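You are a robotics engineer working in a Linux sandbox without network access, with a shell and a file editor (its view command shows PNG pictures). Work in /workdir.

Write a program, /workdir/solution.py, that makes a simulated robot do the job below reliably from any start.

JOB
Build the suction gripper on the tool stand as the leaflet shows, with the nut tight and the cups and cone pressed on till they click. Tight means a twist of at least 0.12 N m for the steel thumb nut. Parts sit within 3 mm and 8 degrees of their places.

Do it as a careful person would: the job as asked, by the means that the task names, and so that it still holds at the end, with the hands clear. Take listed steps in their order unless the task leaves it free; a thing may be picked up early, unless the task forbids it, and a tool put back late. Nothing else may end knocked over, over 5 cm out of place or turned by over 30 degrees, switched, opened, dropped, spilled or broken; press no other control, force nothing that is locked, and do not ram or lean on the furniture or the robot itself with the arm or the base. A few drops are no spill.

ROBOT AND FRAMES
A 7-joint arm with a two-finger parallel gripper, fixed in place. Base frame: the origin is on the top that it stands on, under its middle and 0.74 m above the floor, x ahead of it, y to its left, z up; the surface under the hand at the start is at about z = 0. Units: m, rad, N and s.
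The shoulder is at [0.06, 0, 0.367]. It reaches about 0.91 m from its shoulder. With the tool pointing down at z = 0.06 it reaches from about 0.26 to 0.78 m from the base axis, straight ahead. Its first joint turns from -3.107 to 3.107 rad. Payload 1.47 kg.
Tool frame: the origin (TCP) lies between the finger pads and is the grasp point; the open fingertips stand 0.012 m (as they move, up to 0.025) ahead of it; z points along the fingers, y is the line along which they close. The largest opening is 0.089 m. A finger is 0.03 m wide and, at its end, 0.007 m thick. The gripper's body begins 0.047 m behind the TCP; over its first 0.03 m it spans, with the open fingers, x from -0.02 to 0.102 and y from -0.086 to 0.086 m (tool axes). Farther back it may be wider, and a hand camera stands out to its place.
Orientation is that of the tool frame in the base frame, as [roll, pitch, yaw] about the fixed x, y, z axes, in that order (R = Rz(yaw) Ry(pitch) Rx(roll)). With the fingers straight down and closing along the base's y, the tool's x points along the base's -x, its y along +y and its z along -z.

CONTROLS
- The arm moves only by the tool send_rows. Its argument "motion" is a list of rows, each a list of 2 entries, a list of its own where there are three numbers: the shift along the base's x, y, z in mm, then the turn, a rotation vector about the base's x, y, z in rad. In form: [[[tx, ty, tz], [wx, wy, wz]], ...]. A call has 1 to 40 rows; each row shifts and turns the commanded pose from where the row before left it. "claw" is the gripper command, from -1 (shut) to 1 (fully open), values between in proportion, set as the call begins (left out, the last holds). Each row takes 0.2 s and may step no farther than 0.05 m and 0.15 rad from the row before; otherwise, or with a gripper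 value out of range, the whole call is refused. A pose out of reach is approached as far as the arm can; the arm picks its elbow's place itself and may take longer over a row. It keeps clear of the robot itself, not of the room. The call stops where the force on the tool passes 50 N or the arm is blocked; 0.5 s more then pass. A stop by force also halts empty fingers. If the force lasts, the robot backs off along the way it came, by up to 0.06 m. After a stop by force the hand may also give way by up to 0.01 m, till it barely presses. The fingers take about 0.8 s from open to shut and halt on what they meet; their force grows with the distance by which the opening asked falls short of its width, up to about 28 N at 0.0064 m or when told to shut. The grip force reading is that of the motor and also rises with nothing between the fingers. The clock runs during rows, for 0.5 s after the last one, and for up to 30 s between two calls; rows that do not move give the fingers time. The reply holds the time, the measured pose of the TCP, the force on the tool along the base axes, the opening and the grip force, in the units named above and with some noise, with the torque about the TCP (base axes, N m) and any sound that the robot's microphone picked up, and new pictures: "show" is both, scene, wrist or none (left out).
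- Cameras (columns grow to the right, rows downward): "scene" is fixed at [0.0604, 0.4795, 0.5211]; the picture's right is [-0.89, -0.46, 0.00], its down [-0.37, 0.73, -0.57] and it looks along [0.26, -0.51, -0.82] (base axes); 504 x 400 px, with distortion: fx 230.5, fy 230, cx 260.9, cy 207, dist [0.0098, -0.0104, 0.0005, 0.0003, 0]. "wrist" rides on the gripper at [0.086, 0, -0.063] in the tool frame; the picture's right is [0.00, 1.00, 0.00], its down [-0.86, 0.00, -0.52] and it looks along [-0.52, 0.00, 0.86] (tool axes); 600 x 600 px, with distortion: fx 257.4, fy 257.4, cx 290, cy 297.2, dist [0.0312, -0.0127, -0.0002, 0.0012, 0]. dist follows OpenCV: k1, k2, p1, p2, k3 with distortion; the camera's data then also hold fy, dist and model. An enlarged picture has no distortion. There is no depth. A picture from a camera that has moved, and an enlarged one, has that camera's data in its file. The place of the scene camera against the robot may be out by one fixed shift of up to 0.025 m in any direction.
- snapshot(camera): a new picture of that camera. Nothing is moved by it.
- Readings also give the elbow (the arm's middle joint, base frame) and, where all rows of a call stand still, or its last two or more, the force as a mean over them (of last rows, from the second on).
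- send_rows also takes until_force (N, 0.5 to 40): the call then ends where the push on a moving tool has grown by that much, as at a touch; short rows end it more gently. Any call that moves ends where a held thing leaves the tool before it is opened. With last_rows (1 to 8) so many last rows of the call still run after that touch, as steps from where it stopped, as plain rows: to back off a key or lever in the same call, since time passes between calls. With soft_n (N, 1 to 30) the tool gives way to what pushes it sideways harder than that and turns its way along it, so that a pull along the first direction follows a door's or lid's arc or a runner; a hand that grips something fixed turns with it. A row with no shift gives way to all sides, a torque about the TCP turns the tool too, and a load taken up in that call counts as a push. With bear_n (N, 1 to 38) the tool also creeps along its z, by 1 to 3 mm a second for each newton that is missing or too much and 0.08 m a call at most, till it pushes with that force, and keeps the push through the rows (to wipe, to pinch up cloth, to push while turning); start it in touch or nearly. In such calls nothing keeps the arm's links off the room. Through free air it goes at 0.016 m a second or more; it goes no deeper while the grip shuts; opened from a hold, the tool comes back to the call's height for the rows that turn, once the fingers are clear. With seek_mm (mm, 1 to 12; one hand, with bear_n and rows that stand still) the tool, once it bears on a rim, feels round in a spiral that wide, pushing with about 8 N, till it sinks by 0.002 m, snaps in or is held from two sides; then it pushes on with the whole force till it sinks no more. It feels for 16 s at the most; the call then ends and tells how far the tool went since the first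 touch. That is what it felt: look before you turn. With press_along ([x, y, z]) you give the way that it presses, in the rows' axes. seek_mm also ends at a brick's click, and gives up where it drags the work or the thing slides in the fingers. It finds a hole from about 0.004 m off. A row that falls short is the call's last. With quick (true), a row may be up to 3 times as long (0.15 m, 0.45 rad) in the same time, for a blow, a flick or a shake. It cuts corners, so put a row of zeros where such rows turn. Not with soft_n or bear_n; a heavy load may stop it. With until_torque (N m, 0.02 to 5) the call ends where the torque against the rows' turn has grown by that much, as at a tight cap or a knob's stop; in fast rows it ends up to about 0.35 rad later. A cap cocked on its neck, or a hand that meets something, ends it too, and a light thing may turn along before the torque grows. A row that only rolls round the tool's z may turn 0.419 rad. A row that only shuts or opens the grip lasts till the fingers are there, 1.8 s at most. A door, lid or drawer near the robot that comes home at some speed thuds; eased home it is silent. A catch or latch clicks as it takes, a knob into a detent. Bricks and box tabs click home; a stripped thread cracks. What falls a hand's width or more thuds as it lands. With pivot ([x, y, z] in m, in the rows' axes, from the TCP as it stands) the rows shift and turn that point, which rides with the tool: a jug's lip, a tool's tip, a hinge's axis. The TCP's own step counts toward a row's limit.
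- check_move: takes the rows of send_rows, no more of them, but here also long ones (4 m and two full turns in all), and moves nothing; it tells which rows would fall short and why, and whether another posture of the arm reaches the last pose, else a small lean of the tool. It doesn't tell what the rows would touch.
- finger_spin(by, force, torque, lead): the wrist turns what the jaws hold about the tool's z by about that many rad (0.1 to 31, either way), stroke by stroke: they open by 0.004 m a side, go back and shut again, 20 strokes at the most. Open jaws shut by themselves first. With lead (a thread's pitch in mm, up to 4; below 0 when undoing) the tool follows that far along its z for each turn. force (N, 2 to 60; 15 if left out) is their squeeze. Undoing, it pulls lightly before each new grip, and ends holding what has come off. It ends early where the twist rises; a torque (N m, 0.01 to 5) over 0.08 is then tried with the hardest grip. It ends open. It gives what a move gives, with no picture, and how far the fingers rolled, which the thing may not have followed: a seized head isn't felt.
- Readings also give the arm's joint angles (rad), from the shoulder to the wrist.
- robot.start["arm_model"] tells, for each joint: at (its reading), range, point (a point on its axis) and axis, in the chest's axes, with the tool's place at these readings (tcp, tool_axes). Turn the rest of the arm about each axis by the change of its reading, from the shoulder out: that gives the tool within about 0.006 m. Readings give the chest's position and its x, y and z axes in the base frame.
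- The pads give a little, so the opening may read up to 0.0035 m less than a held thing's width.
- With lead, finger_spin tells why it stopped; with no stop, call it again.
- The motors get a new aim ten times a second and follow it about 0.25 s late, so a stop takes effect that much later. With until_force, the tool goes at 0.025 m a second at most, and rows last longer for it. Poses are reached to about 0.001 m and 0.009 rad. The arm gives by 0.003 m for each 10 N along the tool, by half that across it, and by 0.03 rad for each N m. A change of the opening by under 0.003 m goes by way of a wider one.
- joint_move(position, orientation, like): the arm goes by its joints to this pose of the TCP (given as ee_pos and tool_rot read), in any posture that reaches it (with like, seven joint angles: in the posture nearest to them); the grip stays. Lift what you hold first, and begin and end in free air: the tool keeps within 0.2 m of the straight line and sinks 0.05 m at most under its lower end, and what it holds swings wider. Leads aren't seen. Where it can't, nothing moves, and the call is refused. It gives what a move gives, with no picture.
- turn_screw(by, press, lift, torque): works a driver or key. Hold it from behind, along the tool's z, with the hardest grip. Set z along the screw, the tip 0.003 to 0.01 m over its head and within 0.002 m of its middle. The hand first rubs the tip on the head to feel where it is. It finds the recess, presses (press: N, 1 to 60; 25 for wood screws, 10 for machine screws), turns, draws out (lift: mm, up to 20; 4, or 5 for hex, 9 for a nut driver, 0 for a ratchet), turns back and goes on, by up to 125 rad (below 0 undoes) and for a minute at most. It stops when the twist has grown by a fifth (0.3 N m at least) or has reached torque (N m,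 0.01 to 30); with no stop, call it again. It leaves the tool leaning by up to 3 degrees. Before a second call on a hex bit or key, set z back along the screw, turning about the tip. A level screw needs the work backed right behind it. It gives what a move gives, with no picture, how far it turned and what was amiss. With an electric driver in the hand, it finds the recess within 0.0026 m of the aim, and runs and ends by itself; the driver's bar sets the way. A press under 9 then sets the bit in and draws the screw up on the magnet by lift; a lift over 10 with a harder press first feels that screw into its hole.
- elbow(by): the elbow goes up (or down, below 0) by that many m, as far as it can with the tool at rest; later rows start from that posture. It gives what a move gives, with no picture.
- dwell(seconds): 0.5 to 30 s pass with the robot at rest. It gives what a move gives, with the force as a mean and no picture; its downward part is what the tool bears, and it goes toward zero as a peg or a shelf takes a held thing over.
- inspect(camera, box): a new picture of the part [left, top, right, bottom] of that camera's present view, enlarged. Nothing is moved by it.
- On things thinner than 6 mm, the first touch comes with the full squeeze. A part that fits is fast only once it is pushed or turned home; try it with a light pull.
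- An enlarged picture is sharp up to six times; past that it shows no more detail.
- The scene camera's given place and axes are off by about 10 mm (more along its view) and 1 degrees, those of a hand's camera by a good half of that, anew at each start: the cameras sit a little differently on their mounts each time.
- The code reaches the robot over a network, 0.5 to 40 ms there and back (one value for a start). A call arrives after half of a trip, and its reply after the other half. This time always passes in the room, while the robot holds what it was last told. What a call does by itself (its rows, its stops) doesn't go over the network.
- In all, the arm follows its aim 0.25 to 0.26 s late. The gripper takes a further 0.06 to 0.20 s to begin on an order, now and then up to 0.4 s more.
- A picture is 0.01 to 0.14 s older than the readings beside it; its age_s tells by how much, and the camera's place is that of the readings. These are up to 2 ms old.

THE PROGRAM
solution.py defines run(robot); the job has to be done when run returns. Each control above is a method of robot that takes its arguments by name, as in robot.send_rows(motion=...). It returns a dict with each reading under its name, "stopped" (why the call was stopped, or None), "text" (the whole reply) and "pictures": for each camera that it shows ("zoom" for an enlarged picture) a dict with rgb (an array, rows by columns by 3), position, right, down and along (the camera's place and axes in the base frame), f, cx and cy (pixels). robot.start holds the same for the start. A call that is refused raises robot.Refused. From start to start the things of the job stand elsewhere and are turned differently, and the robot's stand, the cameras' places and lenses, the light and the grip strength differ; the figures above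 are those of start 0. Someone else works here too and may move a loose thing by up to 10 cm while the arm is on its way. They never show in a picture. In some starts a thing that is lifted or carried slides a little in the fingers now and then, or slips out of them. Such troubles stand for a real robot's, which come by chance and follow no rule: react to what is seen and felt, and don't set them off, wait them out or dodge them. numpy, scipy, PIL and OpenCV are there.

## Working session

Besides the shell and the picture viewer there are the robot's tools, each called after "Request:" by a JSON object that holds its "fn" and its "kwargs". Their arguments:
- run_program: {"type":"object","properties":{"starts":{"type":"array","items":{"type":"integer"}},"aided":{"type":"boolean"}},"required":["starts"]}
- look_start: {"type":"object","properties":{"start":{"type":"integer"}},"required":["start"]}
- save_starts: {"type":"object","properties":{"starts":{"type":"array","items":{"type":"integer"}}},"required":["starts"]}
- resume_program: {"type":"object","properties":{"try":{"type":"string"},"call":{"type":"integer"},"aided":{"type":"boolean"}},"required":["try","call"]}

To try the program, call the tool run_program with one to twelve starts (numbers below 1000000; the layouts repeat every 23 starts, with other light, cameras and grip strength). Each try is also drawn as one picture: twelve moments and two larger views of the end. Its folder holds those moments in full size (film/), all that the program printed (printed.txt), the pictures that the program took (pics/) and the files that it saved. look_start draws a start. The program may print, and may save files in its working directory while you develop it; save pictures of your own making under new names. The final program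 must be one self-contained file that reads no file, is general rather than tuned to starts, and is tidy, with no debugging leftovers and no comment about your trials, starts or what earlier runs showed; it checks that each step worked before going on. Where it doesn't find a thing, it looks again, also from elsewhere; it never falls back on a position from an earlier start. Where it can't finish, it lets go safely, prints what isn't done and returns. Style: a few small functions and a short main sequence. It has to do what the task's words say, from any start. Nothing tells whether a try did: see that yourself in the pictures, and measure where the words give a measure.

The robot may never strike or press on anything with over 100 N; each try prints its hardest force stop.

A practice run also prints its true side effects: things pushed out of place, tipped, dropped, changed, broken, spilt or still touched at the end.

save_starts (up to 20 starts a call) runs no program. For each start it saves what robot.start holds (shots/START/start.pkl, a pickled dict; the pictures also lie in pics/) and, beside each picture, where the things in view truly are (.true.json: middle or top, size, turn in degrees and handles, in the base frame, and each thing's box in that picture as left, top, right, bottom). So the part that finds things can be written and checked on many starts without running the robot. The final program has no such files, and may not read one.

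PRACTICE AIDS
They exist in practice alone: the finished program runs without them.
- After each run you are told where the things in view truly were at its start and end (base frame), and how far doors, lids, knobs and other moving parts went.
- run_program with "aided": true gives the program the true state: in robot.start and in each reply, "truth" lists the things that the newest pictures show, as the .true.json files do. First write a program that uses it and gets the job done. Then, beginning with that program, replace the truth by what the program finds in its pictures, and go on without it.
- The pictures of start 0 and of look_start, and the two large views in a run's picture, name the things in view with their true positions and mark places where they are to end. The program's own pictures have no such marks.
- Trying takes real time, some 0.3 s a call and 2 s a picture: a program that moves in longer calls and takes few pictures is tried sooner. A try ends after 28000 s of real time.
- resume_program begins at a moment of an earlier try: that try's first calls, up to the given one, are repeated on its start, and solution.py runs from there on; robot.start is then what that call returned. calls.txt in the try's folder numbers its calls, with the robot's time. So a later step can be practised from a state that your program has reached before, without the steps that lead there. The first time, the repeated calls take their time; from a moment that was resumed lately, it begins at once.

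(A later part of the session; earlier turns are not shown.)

```bash
cd /workdir && cat src/3_arm.py src/4_table.py
```

```text
# ---------------------------------------------------------------- the arm

SHOULDER = np.array([0.06, 0, 0.367])
FLANGE = -0.247 * Z
OPEN = 0.0886
STILL = [[0, 0, 0], [0, 0, 0]]


def bearing(point):
    return np.arctan2(point[1], point[0] - SHOULDER[0])


def span(points):
    return norm((points - SHOULDER)[..., :2], axis=-1)


def tool_pose(heading, reach, height, sideways=0.0, outwards=0.0, spin=0.0):
    """A pose in the arm's own terms. Without tilt and spin, the tool points down with its camera on the far side."""
    return (pose([*SHOULDER[:2], height], Z * heading) @ pose(X * reach, [sideways, -outwards, 0])
            @ turned(Z, spin) @ turned(X, np.pi))


def posture(T):
    """The arguments of tool_pose for T."""
    heading = bearing(T[:3, 3])
    local = turned(Z, -heading) @ T
    tilt = swing(-Z, local[:3, 2])
    x = (pose(turn=-tilt) @ local)[:3, 0]
    return np.array([heading, span(T[:3, 3]), T[2, 3], tilt[0], -tilt[1], np.arctan2(x[1], x[0])])


def forearm(T):
    """Points along the forearm for this pose of the tool, or None if it is out of reach."""
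    flange = apply(T, FLANGE)
    side = turned(Z, bearing(flange))[:3, 1]
    across = np.cross(side, T[:3, 2])
    wrist = flange + 0.076 * across / norm(across)
    distance = norm(wrist - SHOULDER)
    if not 0.17 < distance < 0.635 or span(flange) < 0.2:
        return None
    way, along = (wrist - SHOULDER) / distance, (distance ** 2 + 0.298 ** 2 - 0.351 ** 2) / (2 * distance)
    return np.linspace(wrist, SHOULDER + way * along + np.cross(way, side) * np.sqrt(0.298 ** 2 - along ** 2), 8)


def fingertip(width):
    """How far the fingertips stand ahead of the TCP."""
    return np.sqrt(0.055 ** 2 - ((width - 0.018) / 2) ** 2) - 0.0298


def hand_boxes(width):
    """The fingers, then the gripper's body and camera, as ranges along the tool's axes."""
    a, tip = width / 2 / MM, fingertip(width) / MM
    finger = [((-x, x), (a, a + y), (tip - far, tip - near))
              for x, y, near, far in ((15.5, 7, 0, 39), (8, 13, 8, 50), (13, 17, 39, 58), (9, 32, 50, 68), (12, 53, 62, 90))]
    body = [((-29, 29), (-54, 54), (-77, -45)), ((-57, 42), (-55, 55), (-150, -77)), ((-50, 50), (-50, 50), (-310, -150)),
            ((70, 114), (-19, 19), (-102, -57)), ((42, 90), (-15, 15), (-130, -82))]
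    return np.array(finger + [(x, (-y[1], -y[0]), z) for x, y, z in finger] + body) * MM


def hand_solids(T, width):
    return apply(T, hand_boxes(width)[:, [0, 1, 2], list(itertools.product((0, 1), repeat=3))])


def hand_in_view(T, width):
    return [*hand_solids(T, width)[:10], apply(T, block((62, 80, -45)))]


def lowest(T, width):
    return hand_solids(T, width)[..., 2].min()


class Clutter:
    """Things to keep clear of."""

    def __init__(self, things):
        self.points = np.vstack([thing.skin for thing in things])
        self.tree = cKDTree(self.points)

    def distance(self, points, most=0.03):
        return self.tree.query(points, distance_upper_bound=most)[0].clip(0, most)

    def gap(self, T, width, held=None):
        """The room left around hand, forearm and held part; below 0 where the pose is impossible."""
        arm = forearm(T)
        if arm is None or arm[0, 2] < 0.075:
            return -1.0
        points, boxes = apply(inv(T), self.points), hand_boxes(width)
        points = points[(abs(points - [0.03, 0, -0.14]) < [0.115, 0.125, 0.195]).all(1)][:, None]
        gaps = [norm(np.maximum(boxes[..., 0] - points, points - boxes[..., 1]).clip(0), axis=2).min(initial=0.03),
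                self.distance(arm, 0.1).min() - 0.065]
        return min(gaps + ([self.distance(apply(T, held.skin)).min()] if held else []))


class Arm:
    """The robot's calls, with the pose that it was last told (aim) and the part in its fingers (held)."""

    def __init__(self, robot):
        self.robot, self.reply, self.held, self.clicks = robot, robot.start, None, 0
        self.aim, self.zero = self.T, np.zeros(3)

    @property
    def T(self):
        return pose(self.reply["ee_pos"], Rotation.from_euler("xyz", self.reply["tool_rot"]).as_rotvec())

    @property
    def width(self):
        return float(np.clip(self.reply["grip_width"], 0, OPEN))

    @property
    def force(self):
        return np.array(self.reply.get("mean force", self.reply["wrist_force"])) - self.zero

    def call(self, control, **arguments):
        try:
            self.reply = getattr(self.robot, control)(**arguments)
        except self.robot.Refused as refusal:
            raise Trouble(f"{control} was refused: {refusal}") from refusal
        self.aim = self.T
        sounds = " ".join(line for line in self.reply["text"].splitlines() if line.startswith("heard"))
        self.clicks += "snap" in sounds or "click" in sounds
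        if sounds or self.reply["stopped"]: note("   !", control, self.reply["clock"], self.reply["ee_pos"], self.force, sounds, self.reply["stopped"])  #D
        if self.held and self.width < 0.007:
            self.held = None
            raise Trouble("the part slipped out of the fingers")
        return self.reply["stopped"]

    def rows(self, path, step, turn):
        rows = []
        for A, B in zip([self.aim, *path], path):
            shift, rotation = B[:3, 3] - A[:3, 3], turn_between(A, B)
            n = int(max(norm(shift) / step, norm(rotation) / turn)) + 1
            rows += [[(shift / MM / n).tolist(), (rotation / n).tolist()]] * n
        return rows

    def can_follow(self, path):
        try:
            sparse = path[::-(len(path) // 36 + 1)][::-1]
            text = self.robot.check_move(motion=self.rows(sparse, 1, 3))["text"]
        except self.robot.Refused:
            return False
        if "would fall short" in text: note("   unreachable", posture(path[-1]), text[:300].replace("\n", " | "))  #D
        return "would fall short" not in text

    def move(self, *path, step=0.045, rest=1, **options):
        rows = self.rows(path, step, 0.14) + [STILL] * rest
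        for first in range(0, len(rows), 40):
            stop = self.call("send_rows", motion=rows[first:first + 40], **options)
            if stop:
                raise Trouble(f"the arm was stopped: {stop}")
        if norm((self.T - path[-1])[:3, 3]) > 0.015 or norm(turn_between(self.T, path[-1])) > 0.1:
            raise Trouble("the arm fell short of its aim")
        self.aim = path[-1]

    def settle(self, T, within=0.5 * MM):
        """Goes to a nearby pose and corrects what the joints leave over."""
        self.move(T, step=0.01)
        for _ in range(5):
            shift, rotation = (T - self.T)[:3, 3], turn_between(self.T, T)
            if norm(shift * [1, 1, 0.6]) < within and norm(rotation) < 0.009:
                break
            self.aim = placed(pose(turn=-0.6 * rotation) @ T, T[:3, 3] - 0.7 * shift)
            self.move(T)

    def tare(self):
        self.move(self.aim, rest=6)
        self.zero = self.zero + self.force
        note("    tare", self.zero, list(self.reply))  #D

    def set_fingers(self, width):
        self.move(self.aim, rest=4, claw=float(np.clip(2 * width / OPEN - 1, -1, 1)))

    def let_go(self):
        self.held = None
        self.set_fingers(self.width + 0.009)

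    def route(self, goal, width, clutter, floor):
        """A way round the shoulder to the goal that rises over whatever is in between, or None."""
        if clutter.gap(goal, width, self.held) < 0.003:
            return None
        start, end = posture(self.aim), posture(goal)
        roll = self.reply["joint angles"][6]
        start[5] = wrap(start[5] + roll) - roll
        stations = np.linspace(start, end, int(max(abs(end - start) / [0.06, 0.035, 0.035, 0.1, 0.1, 0.12])) + 2)
        if self.held:
            stations[1:-1, 2] = min(start[2], end[2])
        for station in stations:
            while not self.is_free(tool_pose(*station), width, clutter, floor):
                station[2] += 0.015
                if station[2] > 0.65:
                    return None
        heights = np.max([np.pad(stations[:, 2], 2, "edge")[k:k + len(stations)] for k in range(5)], axis=0)
        stations[:, 2] = np.minimum(np.maximum.accumulate(heights), np.maximum.accumulate(heights[::-1])[::-1])
        descent = [raised(goal, h) for h in np.arange(0, stations[-1, 2] - end[2] + MM, 0.03)]
        if min(clutter.gap(T, width, self.held) for T in descent) < 0.003:
            return None
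        return [tool_pose(*station) for station in stations] + [goal]

    def is_free(self, T, width, clutter, floor):
        bottom = min(lowest(T, width), apply(T, self.held.skin)[:, 2].min() if self.held else 1)
        return bottom > floor and clutter.gap(T, width, self.held) > 0.02

    @property
    def sway(self):
        """How far the elbow has wandered from over the line to the hand."""
        side = turned(Z, bearing(apply(self.aim, FLANGE)))[:3, 1]
        return abs((self.reply["elbow"] - SHOULDER) @ side)

    def travel(self, path, **options):
        for leg in np.array_split(path, len(path) // 24 + 1):
            self.move(*leg, **options)
            if self.sway > 0.07 and self.aim[2, 2] < -0.8:
                self.call("elbow", by=0.2)
                note("   elbow", self.sway, self.reply["joint angles"])  #D

    def unfold(self, heading):
        """Takes the arm high over the table, with its elbow up and room to roll the hand both ways."""
        self.move(raised(self.aim, max(0.0, 0.45 - self.aim[2, 3])))
        T = tool_pose(heading, 0.36, 0.6, outwards=0.25)
        self.call("joint_move", position=T[:3, 3].tolist(), like=[heading, 0, 0, 1.3, 0, 1.6, 0],
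                  orientation=Rotation.from_matrix(T[:3, :3]).as_euler("xyz").tolist())


# ---------------------------------------------------------------- what is where

FIXTURES = {"stand": (0.055, 0.055), "board": (0.107, 0.048), "rest": (0.086, 0.025)}  # half sizes of their tops
COUNTS = {"cross": 1, "adapter": 1, "manifold": 1, "bridge": 4, "cup": 4, "sleeve": 4, "cone": 1, "nut": 1}


class Table:
    """Looks with the hand camera and keeps the places of the mat, the fixtures and the loose parts."""

    def __init__(self, arm):
        self.arm, self.wanted = arm, dict(COUNTS)
        self.fixed, self.parts = {"robot": Thing("robot", np.eye(4))}, []
        picture = arm.reply["pictures"]["wrist"]
        axes = Rotation.from_matrix(np.c_[picture["right"], picture["down"], picture["along"]])
        self.gains, self.mat = white_balance(picture["rgb"]), None
        self.lens = View(picture, self.gains, np.eye(4), inv(arm.T) @ pose(picture["position"], axes.as_rotvec()))

    def clutter(self, *ignored, extra=()):
        return Clutter([t for t in [*self.fixed.values(), *self.parts, *extra] if t not in ignored])

    def on_mat(self, places, margin):
        return (places[..., :2] @ self.mat[:, :2].T + self.mat[:, 2]).max(-1) < -margin

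    def ground(self, places):
        """The places that are on the mat, raised to the top of a fixture where there is one."""
        places = places[self.on_mat(places, -0.01)]
        for kind in FIXTURES.keys() & self.fixed.keys():
            places[(abs(apply(inv(self.fixed[kind].T), places)[:, :2]) < FIXTURES[kind]).all(1), 2] = 0.01
        return places

    def go(self, goal, width=None, then=()):
        """Travels to the goal if it, and the poses to follow, can be reached."""
        arm = self.arm
        if abs(arm.reply["joint angles"][2]) > 1.6 or arm.sway > 0.22:
            note("   UNFOLD", arm.sway, arm.reply["joint angles"])  #D
            arm.unfold(bearing(arm.T[:3, 3]))
        floor = 0.085 if self.wanted["cross"] else 0.045
        path = arm.route(goal, arm.width if width is None else width, self.clutter(), floor)
        if path is None or not arm.can_follow([*path, *then]):
            return False
        arm.travel(path, **({} if width is None else {"claw": min(1.0, 2 * width / OPEN - 1)}))
        return True

    def picture(self, target, radius):
        """An enlarged view of the surroundings of a point."""
        point = apply(inv(self.arm.T), target)
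        size = self.lens.clear.shape[0]
        half = int(np.clip(radius * self.lens.scale(point), size / 12, size / 2))
        u, v = (int(c) for c in self.lens.pixels(point).clip(half, size - half))
        reply = self.arm.robot.inspect(camera="wrist", box=[u - half, v - half, u + half, v + half])
        view = View(reply["pictures"]["zoom"], self.gains, self.arm.T, self.lens.mount)
        view.hand = hand_in_view(self.arm.T, self.arm.width)
        keep(view, reply, self)  #D
        return self.masked(view, "robot", "leaflet", "build")

    def bare_picture(self, target, radius):
        view = self.picture(target, radius)
        view.hide([])
        return view

    def masked(self, view, *kinds, extra=()):
        view.hide(view.hand + [s for kind in kinds if kind in self.fixed for s in self.fixed[kind].solids] + list(extra))
        return view

    def look(self, target, radius, distance, spin=0.0, slant=0.5, lean=0.0):
        """A view of the target from the wished-for side, or from the nearest that the arm can take."""
        changes = itertools.product((0, 0.05, 0.12), (0, 0.35, -0.35, 0.7, -0.7), (0, 0.25, -0.25, 0.5, -0.5, 0.75),
                                    (0, 0.5, -0.5))
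        for farther, sideways, outwards, turn in sorted(changes, key=lambda c: np.abs(c) @ [8, 2, 1, 1]):
            T = tool_pose(bearing(target), 0, 0, sideways, lean + outwards, spin + turn)
            ray = np.array([-np.sin(slant), 0, np.cos(slant)]) * (distance + farther)
            T = placed(T, target - T[:3, :3] @ (self.lens.T[:3, 3] + ray))
            if self.in_sight(apply(T, self.lens.T[:3, 3]), target) and forearm(T) is not None and self.go(T, OPEN):
                return self.picture(target, radius)
        raise Trouble("no place to look from")

    def in_sight(self, eye, target):
        line = np.linspace(eye, target, 40)
        screens = [self.fixed[kind] for kind in ("robot", "leaflet zone") if kind in self.fixed]
        return not any(t.shape.holds(apply(inv(t.T), line), -0.012).any() for t in screens)

    def overview(self):
        """Finds the mat and the leaflet from high above."""
        heading, cells, seen, views = bearing(self.arm.T[:3, 3]), grid(SHOULDER, 1.15, 0.01), 0, []
        for turn in (0, 0, -0.4, 0.4):
            self.arm.unfold(heading + turn)
            views.append(self.picture(self.arm.T[:3, 3] * [1, 1, 0], 2))
            seen = np.maximum(seen, views[-1].at(largest_patch(views[-1].colours["mat"] * views[-1].clear), cells))
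            corners = cv2.boxPoints(cv2.minAreaRect(np.float32(cells[seen > 0, :2])))
            self.mat, heading = ConvexHull(corners).equations, bearing(corners.mean(0))
            found = find(views[-1:], "leaflet", np.r_[corners.mean(0), 0], 0.7, lambda p: p[self.on_mat(p, 0.07)])
            found = best_first(refine(views, leaflet, (20, 20, 2, 0, 0, 10), reach=0.015) for leaflet in found)
            note("overview", corners.ravel().round(2), found[:3])  #D
            if len(views) > 1 and found and found[0].score > 0.5:
                x, y, offset = max(self.mat, key=lambda edge: edge[:2] @ found[0].T[:2, 0])
                self.fixed.update({"leaflet": found[0], "leaflet zone": Thing("leaflet zone", found[0].T),
                                   "wall": Thing("wall", turned(Z, np.arctan2(y, x)) @ pose(X * (0.02 - offset)))})
                return
        raise Trouble("the leaflet was not found")

    def sweep(self, spin):
        """Views that cover the mat."""
        cells = self.ground(grid(SHOULDER, 0.95, 0.03))
        cells, views = cells[Clutter([self.fixed["robot"], self.fixed["leaflet zone"]]).distance(cells, 0.1) > 0.065], []
        behind = (apply(inv(self.fixed["leaflet"].T), cells)[:, 0] > 0.1) & (span(cells) > 0.4)
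        cells = cells[~behind & (abs(bearing(cells.T)) < 2.5)]
        while len(cells):
            near = cells[norm(cells - cells[bearing(cells.T).argmin()], axis=1) < 0.16]
            target = max(near, key=lambda cell: (norm(cells - cell, axis=1) < 0.16).sum())
            cells = cells[norm(cells - target, axis=1) > 0.16]
            with suppress(Trouble):
                views.append((target, self.look(target, 0.2, 0.46, spin, 0.25, -0.2 * (span(target) < 0.35))))
                cells = cells[views[-1][1].at(cv2.erode(views[-1][1].clear, np.ones((81, 81))), cells) < 0.5]
        return views

    def search(self, views, kinds):
        return [thing for target, view in views for kind in kinds
                for thing in find([view], kind, target, 0.3, self.ground) if thing.score > 0.42]

    def calibrate(self, stand):
        """Measures the stand's place and, with it, the camera's mount."""
        self.fixed["stand"] = stand
        views = [self.look(stand.middle, 0.09, distance, spin, slant) for distance, spin, slant in
                 ((0.4, -1.7, 0.1), (0.22, -1.7, 0.5), (0.2, 0, 0.5), (0.22, 1.7, 0.5), (0.4, 1.7, 0.1))]
        mount = calibrate(views, stand, self.bare_picture(self.arm.T[:3, 3], 0.075))
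        note("calibrated", stand, (mount - self.lens.mount)[:3, 3] / MM, turn_between(self.lens.mount, mount) / MM, [agreement([v], stand)[0].round(2) for v in views])  #D
        if min(agreement([view], stand)[0] for view in views) < 0.4:
            del self.fixed["stand"]
            raise Trouble("the tool stand was not found")
        self.lens.mount = mount

    def survey(self, spin=0.0):
        """Finds everything on the mat anew."""
        views = self.sweep(spin)
        if "stand" not in self.fixed:
            stands = best_first(self.search(views, ["stand"]))
            if not stands:
                raise Trouble("the tool stand was not found")
            self.calibrate(Thing("stand", raised(stands[0].T, -stands[0].T[2, 3])))
        for _, view in views:
            view.mount = self.lens.mount
            self.masked(view, "robot", "leaflet", "build", extra=self.fixed["stand"].solids[1:3])
        for kind in ("board", "rest"):
            self.fixed.pop(kind, None)
            self.fixed.update({kind: thing for thing in distinct(self.search(views, [kind]))[:1]})
        self.parts = distinct(self.search(views, self.kinds()))
        note("survey", len(views), list(self.fixed.values())[3:], "\n   ", {k: " ".join("%.2f%s" % (p.score, "/%d" % np.degrees(p.lean) * int(p.lean > .1)) for p in best_first(self.loose(k))) for k in COUNTS})  #D
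        for part in best_first(self.parts)[::-1]:
            rivals, count = best_first(self.loose(part.kind)), self.wanted[part.kind]
            if part in rivals and len(rivals) > count:
                self.parts.remove(part)
                if part.score > 0.75 * rivals[count - 1].score:
                    with suppress(Trouble):
                        self.study(part.middle)

    def look_around(self, place):
        """Adds the parts that have newly turned up round a place."""
        view = self.look(place * [1, 1, 0], 0.2, 0.42, slant=0.25)
        found = distinct(self.search([(place, view)], self.kinds()))
        known = [part for part in found if any(overlap(part, other) for other in self.parts)]
        for part in best_first(set(found) - set(known)):
            if len(self.loose(part.kind)) < self.wanted[part.kind] or part.score > 0.7:
                self.parts.append(part)
                note("  turned up", part)  #D

    def kinds(self):
        return [kind for kind, count in self.wanted.items() if count]

    def loose(self, kind):
        return [part for part in self.parts if part.kind == kind]

    def study(self, target, radius=0.045):
        """Looks closely from two sides and renews what is known of the parts within that distance."""
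        def near(part):
            return norm((part.middle - target)[:2]) < radius
        size = radius + max([0.025] + [0.7 * part.shape.radius for part in self.parts if near(part)])
        views = [self.look(target, size, max(0.22, 2.5 * size), spin) for spin in self.sides()]
        found = [thing for kind in self.kinds() for thing in find(views, kind, target, radius + 0.012, self.ground)]
        note("  study", target, best_first(found)[:7])  #D
        found = [levelled(views, thing) for thing in distinct(thing for thing in found if thing.score > 0.45)]
        others = [part for part in self.parts if not near(part)]
        found = [a for a in found if not any(overlap(a, b) and b.shape.radius > 1.5 * a.shape.radius for b in others)]
        self.parts = found + [a for a in others if not any(overlap(a, b) for b in found)]
        note("     ->", found)  #D
        return found

    def sides(self):
        return (0.9, -0.9) if posture(self.arm.aim)[5] > 0 else (-0.9, 0.9)

    def refresh(self, part):
        """The part as a close look shows it now, or None if it has gone from its place."""
        found = [other for other in self.study(part.middle) if other.kind == part.kind]
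        if not found:
            self.look_around(part.middle)
        return min(found, key=lambda other: norm(other.middle - part.middle), default=None)

    def locate(self, kind, near):
        """A loose part of that kind, freshly seen."""
        for spin in (None, None, None, 0.8, None, -0.8, None):
            if spin is not None and not self.loose(kind):
                self.survey(spin)
            part = min(self.loose(kind), key=lambda part: part.lean + norm(part.middle - near), default=None)
            part = part and self.refresh(part)
            if part:
                return part
        raise Trouble(f"no {kind} was found")
```

```bash
cd /workdir && cat src/5_handle.py
```

```text
# ---------------------------------------------------------------- picking up and putting down

ALL_ROUND = range(0, 360, 10)
# Width, the directions (degrees) in which the fingers may close, height of the spot gripped, and how far the
# fingertips pass it (mm). The first grip of each kind is the one to fit it with.
GRIPS = {
    "adapter": [(50, ALL_ROUND, 15, 9)],
    "cross": [(62, range(45, 360, 90), 7, 4.5)],
    "manifold": [(56, [a for a in ALL_ROUND if 20 <= a % 90 <= 70], 9, 6)],
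    "nut": [(24, ALL_ROUND, 10, 5), (24, ALL_ROUND, 6, 2.5)],
    "bridge": [(12, (90, 270), 21, 6), (12, (90, 270), 16, 4), (42, (0, 180), 20, 4), (42, (0, 180), 16, 4)],
    "sleeve": [(16, ALL_ROUND, 20, 8)],
    "cup": [(27, ALL_ROUND, 23, 11), (26, ALL_ROUND, 17, 4)],
    "cone": [(16, ALL_ROUND, 11.5, 7.5)],
}


@dataclass
class Grasp:
    cost: float
    T: np.ndarray
    width: float
    way: np.ndarray = None

    @property
    def opening(self):
        return self.width + 0.011

    def away(self, distance):
        return pose(self.way * distance) @ self.T


def awkwardness(T):
    *_, sideways, outwards, spin = posture(T)
    if abs(spin) + abs(sideways) > 2.6 or forearm(T) is None:
        return np.inf
    return 2 * np.hypot(sideways, outwards) + abs(sideways) + 0.15 * abs(spin)


def grasps(part, for_fitting):
    """Ways to take hold of a part, the easiest first."""
    found = []
    for width, turns, height, depth in GRIPS[part.kind][:1 if for_fitting else None]:
        spot = apply(part.T, Z * height * MM)
        for turn, pitch in itertools.product(turns, (0,) if for_fitting else (0, 15, 30, 40, 50, 60, -15, -30)):
            y = (part.T @ turned(Z, np.radians(turn)))[:3, 0]
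            if abs(y[2]) > 0.3:
                continue
            T, z = pose(spot), (y * y[2] - Z) / norm(y * y[2] - Z)
            T[:3, :3] = np.c_[np.cross(y, z), y, z]
            T = T @ turned(Y, np.radians(pitch)) @ pose(-Z * fingertip(width * MM))
            cost = awkwardness(T) + 8 * abs(y[2])
            for aside, past in itertools.product((0, 4, -4, 8, -8, 12, -12)[:5 if for_fitting else 7], {depth, 2.5}):
                if cost < np.inf:
                    found.append(Grasp(cost + 0.06 * abs(aside) + 0.1 * (depth - past),
                                       T @ pose([aside * MM, 0, past * MM]), width * MM))
    return sorted(found, key=lambda grasp: grasp.cost)


def free_way(grasp, part, clutter, room):
    """A direction in which the open hand can come to this grasp, and leave with the part; or None."""
    if lowest(grasp.T, grasp.width) < 0.0018 or clutter.gap(grasp.T, grasp.opening) < room:
        return None
    if Clutter([part]).gap(grasp.T, grasp.opening) < MM:
        return None
    held = Thing(part.kind, inv(grasp.T) @ part.T)
    for way in (Z, -grasp.T[:3, 2]):
        if all(clutter.gap(pose(way * d) @ grasp.T, grasp.opening, held) >= room for d in (0.015, 0.03, 0.045, 0.06)):
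            return way
    return None


def righted(part, grasp):
    """The part's pose after turning it towards upright about the line between the pads."""
    angle = min(part.lean, np.pi / 2) if part.lean < 2.3 else 1.25
    y = grasp.T[:3, 1]
    if part.lean < 2.3:
        T = pose(turn=y * angle * np.sign(np.cross(part.T[:3, 2], Z) @ y)) @ part.T
        return pose(turn=swing(T[:3, 2], Z)) @ T if T[2, 2] > 0.95 else T
    return pose(turn=y * angle * (1 if grasp.T[2, 0] < 0.2 else -1)) @ part.T


class Hands:
    """Picks loose parts up, and sets them down elsewhere where they cannot be used as they lie."""

    def __init__(self, arm, table):
        self.arm, self.table = arm, table

    def options(self, part, for_fitting, extra=()):
        """Grasps that leave room for the hand, the roomy ones first."""
        clutter, candidates = self.table.clutter(part, extra=extra), grasps(part, for_fitting)
        for room in (0.004, 0.001):
            for grasp in [grasp for grasp in candidates if grasp.way is None]:
                grasp.way = free_way(grasp, part, clutter, room)
                if grasp.way is not None:
                    yield grasp

    def pick(self, part, options):
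        """Takes the part by the first grasp that the arm can reach; False if there is none."""
        tried = []
        for grasp in options:
            if not any(norm(turn_between(T, grasp.T)) < 0.15 for T in tried):
                if self.table.go(grasp.away(0.06), grasp.opening, [grasp.T]):
                    self.grip(part, grasp)
                    return True
                tried.append(grasp.T)
        return False

    def grip(self, part, grasp):
        arm, table = self.arm, self.table
        seen = refine([table.picture(part.middle, 1.2 * part.shape.radius)], part, (2, 2, 0, 0, 0, 2))
        note("  grip", part, seen, posture(grasp.T), grasp.way, apply(inv(grasp.T), part.middle), truth(part.kind, part.middle))  #D
        if seen.score < 0.55 * part.score or norm(seen.middle - part.middle) > 0.004:
            raise Trouble(f"the {part.kind} is no longer where it was")
        grasp.T, part.T = seen.T @ inv(part.T) @ grasp.T, seen.T
        arm.settle(grasp.away(0.022), MM)
        arm.move(grasp.away(0.001), step=0.005, until_force=6)
        arm.settle(grasp.T, 0.7 * MM)
        arm.set_fingers(0)
        if abs(arm.width - grasp.width) > 0.004:
            arm.set_fingers(max(grasp.opening, arm.width + 0.009))
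            arm.move(grasp.away(0.06), step=0.015)
            raise Trouble(f"the fingers missed the {part.kind}")
        held = Thing(part.kind, inv(arm.T) @ part.T, part.score)
        arm.held = Thing(part.kind, pose(-Y * held.middle[1]) @ held.T, part.score)
        table.parts.remove(part)
        arm.move(grasp.away(0.06), step=0.015)

    def free_spots(self, near):
        """Empty places in easy reach, the best first."""
        table = self.table
        spots = grid(SHOULDER, 0.62, 0.02)
        spots = spots[table.on_mat(spots, 0.07) & (span(spots) > 0.3)]
        from_stand = norm(spots - table.fixed["stand"].T[:3, 3], axis=1)
        room = table.clutter().distance(spots + 0.01 * Z, 0.09)
        cost = 0.05 * norm(spots - near, axis=1) + 0.1 * from_stand + 0.1 * abs(span(spots) - 0.47) - room
        spots = spots[[k for k in np.argsort(cost) if room[k] > 0.045 and from_stand[k] > 0.16]]
        while len(spots):
            yield spots[0]
            spots = spots[norm(spots - spots[0], axis=1) > 0.07]

    def landings(self, held, T, spots, width):
        """Poses of the tool that set the held part down on one of the spots, leaning as at T."""
        T = held.shape.resting(T)
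        drop = max(0.0004, 0.002 - lowest(T @ inv(held.T), width))
        if drop > (0.003 if held.kind == "bridge" and T[2, 2] > 0.9 else 0.008):
            return
        clutter = self.table.clutter()
        for spot in spots:
            x = (T @ inv(held.T))[:3, 0]
            for spin in (0, 0.5, -0.5, 1, -1):
                part = Thing(held.kind, pose(spot + drop * Z, Z * (bearing(spot) - np.arctan2(x[1], x[0]) + spin)) @ T)
                grasp = Grasp(drop, part.T @ inv(held.T), width)
                if clutter.distance(part.skin).min() > 0.015:
                    grasp.way = free_way(grasp, part, clutter, 0.005)
                    if grasp.way is not None:
                        yield grasp

    def put_down(self, T, spots):
        arm, table = self.arm, self.table
        held, width = arm.held, arm.width
        for landing in self.landings(held, T, spots, width):
            if table.go(landing.away(0.05), then=[landing.T]):
                wanted = Thing(held.kind, landing.T @ held.T)
                seen = self.see_held(table.picture(apply(arm.T, held.middle), held.shape.radius + 0.02))
                landing = next(self.landings(seen, T, [wanted.middle * [1, 1, 0]], width), landing)
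                note("  put down", wanted, posture(landing.T), landing.cost)  #D
                arm.settle(landing.away(0.008), MM)
                with suppress(Trouble):
                    arm.move(landing.T, step=0.002, until_force=4)
                    arm.settle(landing.T, 0.6 * MM)
                arm.let_go()
                table.parts.append(wanted)
                arm.move(landing.away(0.06), step=0.015)
                return wanted
        raise Trouble(f"there is no room to put the {held.kind} down")

    def see_held(self, view):
        """Renews the held part's pose in the fingers from a view of it."""
        arm, held = self.arm, self.arm.held
        view.hide(hand_solids(arm.T, arm.width - 0.002)[:10:5])
        seen = find_in_fingers(view, Thing(held.kind, arm.T @ held.T))
        arm.held = Thing(held.kind, inv(arm.T) @ seen.T, seen.score)
        return arm.held

    def relocate(self, part):
        """Moves a part to a free place, more upright if that can be done. Returns it there, or None."""
        spots = list(itertools.islice(self.free_spots(part.middle), 6))
        for turn in (righted, lambda part, grasp: part.T):
            def can_land(grasp):
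                held = Thing(part.kind, inv(grasp.T) @ part.T)
                return any(self.landings(held, turn(part, grasp), spots, grasp.width))
            if self.pick(part, filter(can_land, self.options(part, False))):
                return self.put_down(turn(part, Grasp(0, part.T @ inv(self.arm.held.T), 0)), spots)
        return None

    def fetch(self, kind):
        """Ends with an upright part of that kind held from straight above."""
        near = self.table.fixed["stand"].middle
        for _ in range(8):
            part = self.table.locate(kind, near)
            if part.lean < 0.25 and self.pick(part, self.options(part, True)):
                return
            near = self.make_way(part).middle
        raise Trouble(f"the {kind} could not be brought upright")

    def retake(self, part):
        """Lifts a part that sits badly off the build."""
        clutter = self.table.clutter()
        self.table.parts.append(part)
        options = (Grasp(0, grasp.T, grasp.width, Z) for grasp in grasps(part, True))
        if not self.pick(part, (grasp for grasp in options if clutter.gap(grasp.T, grasp.opening) > MM)):
            raise Trouble(f"the {part.kind} sits badly and cannot be gripped")

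    def make_way(self, part):
        """Relocates the part or, failing that, a neighbour that may be in the way."""
        for other in sorted(self.table.parts, key=lambda p: norm(p.middle - part.middle))[:4]:
            if norm(other.middle - part.middle) < 0.15:
                for fresh in [part] if other is part else self.table.study(other.middle, 0.015):
                    moved = self.relocate(fresh)
                    if moved:
                        return moved if other is part else part
        raise Trouble(f"the {part.kind} cannot be reached")
```

```bash
cd /workdir && cat src/6_job.py src/debug.py
```

```text
# ---------------------------------------------------------------- the assembly

@dataclass(eq=False)
class Step:
    """A part's way onto the stand: the heights (mm) at which it meets its seat, is let go and ends."""
    kind: str
    entry: float
    release: float
    height: float
    push: float
    radius: float = 0
    side: int = 0

    @property
    def T(self):
        return turned(Z, self.side * np.pi / 2) @ pose([self.radius * MM, 0, self.height * MM])

    def at(self, seated, height):
        return raised(seated, (height - self.height) * MM)


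# The build only rests on the stand's peg, so the ends of the cross bear very little push (N).
SIDES = 0, 2, 1, 3
STEPS = [Step("adapter", 45, 34, 34, 6), Step("cross", 78, 56, 56, 6), Step("manifold", 78, 66, 66, 6),
         Step("nut", 105, 87, 79, 4),
         *[Step("bridge", 79, 68, 68, 4, 36, side) for side in SIDES],
         *[Step("sleeve", 106, 74, 66, 1.2, 79, side) for side in SIDES],
         *[Step("cup", 106, 99, 94, 1.2, 79, side) for side in SIDES],
         Step("cone", 105, 94.5, 94.5, 7)]
THREAD_PITCH, NUT_TORQUE = 1.25, 0.2


def assembled(steps):
    return Shape(*[(colour, apply(step.T, points)) for step in steps for colour, points in SHAPES[step.kind].pieces])


def twin(T, like, folds):
    """Of the poses that are the same as T by symmetry, the one turned most like the other."""
    R = inv(T) @ like
    yaw = np.arctan2(R[1, 0] - R[0, 1], R[0, 0] + R[1, 1])
    return T @ turned(Z, yaw - (wrap(yaw, 2 * np.pi / folds) if folds else 0))


class Fitter:
    """Puts the parts on the stand, one by one."""

    def __init__(self, arm, table):
        self.arm, self.table, self.hands = arm, table, Hands(arm, table)
        self.begun, self.fastened, self.done = set(), set(), []

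    @property
    def base(self):
        return self.table.fixed.get("build", self.table.fixed["stand"])

    def clear_stand(self):
        """Moves away the parts that the finished build would keep the hand from."""
        SHAPES["finished"] = assembled(STEPS)
        finished = Thing("finished", self.base.T)

        def covered(part):
            distance = norm((part.middle - finished.middle)[:2])
            return part.kind not in ("adapter", "cross") and distance < 0.15 and (
                distance < 0.085 or part.lean > 0.25 or not any(self.hands.options(part, True, [finished])))
        for _ in range(12):
            parts = list(filter(covered, self.table.parts))
            if not parts:
                return
            note("CLEAR", parts)  #D
            part = self.table.refresh(max(parts, key=lambda part: norm(part.middle - finished.middle)))
            if part:
                self.hands.make_way(part)

    def hover(self, step):
        """Carries the held part to over its seat, clear of the posts."""
        arm, seat = self.arm, self.base.T @ step.T
        for spin in (0, 0.8, -0.8, 1.6, -1.6):
            like = tool_pose(bearing(seat[:3, 3]), 0, 0, spin=spin) @ arm.held.T
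            T = twin(seat, like, arm.held.shape.folds) @ inv(arm.held.T)
            if self.table.go(step.at(T, 120 if self.done else 65), then=[T]):
                return
        raise Trouble(f"the {step.kind}'s seat cannot be reached")

    def line_up(self, step):
        """The tool's pose that seats the held part, from one view of both the part and the build."""
        arm, base = self.arm, self.base
        view = self.table.picture((2 * apply(arm.T, arm.held.middle) + base.middle) / 3, 0.075)
        held = self.hands.see_held(view)
        part = Thing(held.kind, arm.T @ held.T)
        seen = refine([self.table.masked(view, extra=part.solids)], base, (2, 2, 0.3, 0, 0, 1.5))
        note("    base", base, off(seen, base, arm.T[:3, :3]))  #D
        return twin((seen if seen.score > 0.3 else base).T @ step.T, part.T, held.shape.folds) @ inv(held.T)

    def feel_down(self, step, seated):
        """Lowers the part in small steps, giving way sideways, till it bears. Tells whether it went on."""
        arm, stalls, clicks = self.arm, 0, self.arm.clicks
        arm.tare()
        for _ in range(45):
            height = step.height + (arm.T[2, 3] - seated[2, 3]) / MM
            bears = arm.force[2] > step.push
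            stalls += bears
            note("      %.1f" % height, ((arm.T - seated)[:2, 3] / MM).round(1), arm.force.round(1))  #D
            if arm.clicks > clicks:
                self.fastened.add(step)
                return True
            if height < step.release + (1.5 if bears else -1) or stalls > 5:
                break
            sideways = arm.force * [1, 1, 0]
            shift = sideways / max(norm(sideways), 0.5 * step.push) * 0.4 * (norm(sideways) > 0.6)
            shift[2] = 0.4 if bears else -1.2 if height > step.entry - 4 or arm.force[2] > step.push / 2 else -3
            shift[2] = max(shift[2], min(-1, step.release - height))
            arm.move(pose(shift * MM) @ arm.aim, rest=3)
        return height < step.entry - 5

    def insert(self, step):
        """Slides the held part on and lets go of it."""
        arm = self.arm
        self.begun.add(step)
        self.hover(step)
        seated = self.line_up(step)
        arm.move(placed(seated, np.r_[seated[:2, 3], arm.aim[2, 3]]))
        arm.move(step.at(seated, step.entry + 7), step=0.005, until_force=5)
        for aside in (0, 0, 1.5, -1.5):
            seated = self.line_up(step) @ pose(X * aside * MM)
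            arm.settle(step.at(seated, step.entry + 2))
            if self.feel_down(step, seated):
                arm.let_go()
                return
            arm.move(placed(arm.aim, np.r_[arm.aim[:2, 3], step.at(seated, step.entry + 7)[2, 3]]), step=0.003)
        raise Trouble(f"the {step.kind} does not go on")

    def reach_over(self, step, height, width):
        """Brings the upright tool onto a seat's axis, with its fingertips at that height (mm)."""
        arm, point = self.arm, step.at(self.base.T @ step.T, height)[:3, 3] + Z * fingertip(width)
        if norm((arm.aim[:3, 3] - point)[:2]) > 0.012 or arm.aim[2, 2] > -0.98:
            if not self.table.go(placed(tool_pose(bearing(point), 0, 0), point + 0.04 * Z), width):
                raise Trouble(f"the {step.kind} cannot be reached")
        arm.move(raised(arm.aim, max(0, point[2] - arm.aim[2, 3])), step=0.01)
        arm.settle(placed(pose(turn=swing(arm.aim[:3, 2], -Z)) @ arm.aim, point))

    def tighten(self, step, height):
        """Spins the nut down its thread, from that height (mm), till the twist rises."""
        self.reach_over(step, height + 5, 0.033)
        for _ in range(6):
            stop = self.arm.call("finger_spin", by=31, lead=THREAD_PITCH, torque=NUT_TORQUE)
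            note("    spin", self.arm.T[:3, 3], stop)  #D
            if stop:
                break
        if "torque asked for" not in (stop or ""):
            raise Trouble("the nut did not get tight")

    def press(self, step, height):
        """Pushes a part down from that height (mm) with the shut fingertips, till it clicks."""
        arm, clicks, size = self.arm, self.arm.clicks, SHAPES[step.kind].corners[:, 2].max() / MM
        self.reach_over(step, height + size + 10, 0)
        arm.set_fingers(0)
        for most in (step.push + 2.5, step.push + 4):
            self.reach_over(step, height + size + 2, 0)
            arm.tare()
            for _ in range(int(height - step.height) + 14):
                if arm.clicks == clicks and arm.force[2] < most:
                    arm.move(raised(arm.aim, -MM), rest=2)
                    note("      press %.1f" % ((arm.T[2, 3] - fingertip(0)) / MM - size), arm.force.round(1))  #D
            arm.move(raised(arm.aim, 0.01), step=0.002)
            if arm.clicks > clicks:
                return
        raise Trouble(f"the {step.kind} did not click")

    def view_build(self):
        """Two views of the build, which also renew its pose."""
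        table, base = self.table, self.base
        views = [table.masked(table.look(apply(base.T, Z * 0.08), 0.105, 0.26, spin)) for spin in table.sides()]
        seen = refine(views, base, (2, 2, 0.3, 0, 0, 2))
        note("  build", base, off(seen, base, np.eye(3)))  #D
        if seen.score > 0.3:
            base.T = raised(seen.T, -seen.T[2, 3])
        return views

    def sight(self, step, views):
        """The step's part if it is seen on or over its seat, else None."""
        seat = self.base.T @ step.T
        found = [refine(views, Thing(step.kind, step.at(seat, height)), (3, 3, 3, 3, 3, 5))
                 for height in np.arange(step.height, step.entry + 2, 3.5)]
        note("  sight", step.kind, [off(part, Thing(step.kind, seat), np.eye(3)) for part in found[:1] + best_first(found)[:1]], off(None, Thing(step.kind, seat), np.eye(3)))  #D
        return next((part for part in best_first(found) if part.score > 0.35), None)

    def is_seated(self, step, part):
        due = Thing(step.kind, self.base.T @ step.T)
        return part is not None and norm(part.middle - due.middle) < 0.0025 and part.lean < 0.1

    def install(self, step):
        """Does what is left of a step, and checks it."""
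        note("STEP", step)  #D
        arm, table = self.arm, self.table
        fasten = {"nut": self.tighten, "cup": self.press, "cone": self.press}.get(step.kind)
        part = self.sight(step, self.view_build()) if step in self.begun else None
        if not self.is_seated(step, part):
            self.fastened.discard(step)
            if not part or not fasten or part.lean > 0.1:
                self.hands.retake(part) if part else self.hands.fetch(step.kind)
                self.insert(step)
                part = None
        if fasten and step not in self.fastened:
            fasten(step, part.T[2, 3] / MM if part else step.release)
            self.fastened.add(step)
        arm.move(raised(arm.aim, 0.05), step=0.012)
        if not self.is_seated(step, self.sight(step, self.view_build())):
            raise Trouble(f"the {step.kind} is not in its place")
        self.done.append(step)
        table.wanted[step.kind] -= 1
        SHAPES["build"], table.fixed["build"] = assembled(self.done), Thing("build", self.base.T)

    def back_off(self):
        """Gets the hand clear and empty."""
        arm = self.arm
        with suppress(Trouble):
            arm.move(pose(-0.05 * arm.aim[:3, 2]) @ arm.aim, step=0.012)
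            if arm.held:
                self.hands.put_down(arm.T @ arm.held.T, self.hands.free_spots(arm.T[:3, 3]))

    def persist(self, action, *arguments, tries=5):
        for _ in range(tries):
            try:
                action(*arguments)
                return True
            except Trouble as trouble:
                print("Setback:", trouble)
                note("SETBACK", trouble)  #D
                self.back_off()
        return False


def run(robot):
    arm = Arm(robot)
    table = Table(arm)
    fitter = Fitter(arm, table)
    if fitter.persist(table.overview) and fitter.persist(table.survey):
        fitter.persist(fitter.clear_stand)
        for step in STEPS:
            if not fitter.persist(fitter.install, step, tries=3):
                break
    fitter.back_off()
    note("DONE", len(fitter.done))  #D


# ---- development hooks
import pickle, time, traceback
np.set_printoptions(precision=4, suppress=True, linewidth=200, legacy='1.25')
_LOG = open('log.txt', 'w'); _PICS = open('views.pkl', 'wb'); _S = dict(n=0, truth=[], t0=time.time(), all={})
def note(*a): print(*a, file=_LOG, flush=True)
def keep(view, reply, table):
    _S['n'] += 1; _S['truth'] = reply.get('truth', []); p = dict(reply['pictures']['zoom']); p['rgb'] = cv2.imencode('.png', p['rgb'])[1]
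    a = table.arm
    pickle.dump(dict(n=_S['n'], pic=p, gains=table.gains, mount=table.lens.mount, build=SHAPES.get('build') and SHAPES['build'].pieces, T=a.T, width=a.width, truth=_S['truth'], mat=table.mat, held=a.held and (a.held.kind, a.held.T),
                     fixed={k: t.T for k, t in table.fixed.items()}, parts=[(t.kind, t.T) for t in table.parts], wanted=dict(table.wanted)), _PICS); _PICS.flush()
    note('   [pic %d t=%.0f real=%.0f q=%s]' % (_S['n'], a.reply['clock'], time.time() - _S['t0'], np.round(a.reply['joint angles'], 1).tolist()))
def truth(kind, p):
    c = [t for t in _S['truth'] if t['name'].endswith(kind)]
    if not c: return None
    t = min(c, key=lambda t: norm(t['centre'] - p)); return (t['centre'], t['yaw'], t['tilt'])
def off(t, e, axes):
    if t is None:
        c = truth(e.kind, e.middle)
        return c and norm(c[0] - e.middle) < .02 and '[%.1f %.1f %.1f] tilt %d' % (*((c[0] - e.middle) @ axes / MM), c[2])
    return '[%.1f %.1f %.1f | %.1f %.1f %.1f] %.2f' % (*((t.middle - e.middle) @ axes / MM), *np.degrees(turn_between(e.T, t.T) @ axes), t.score)
Thing.__repr__ = lambda t: '%s(%.1f %.1f %.1f y%.1f l%.1f s%.2f)' % (t.kind, *(t.middle * 1000), np.degrees(np.arctan2(t.T[1, 0], t.T[0, 0])), np.degrees(t.lean), t.score)
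_run = run
def run(robot):
    try: _run(robot)
    except Exception: note(traceback.format_exc()); raise
    note('END real %.0f' % (time.time() - _S['t0']))
```

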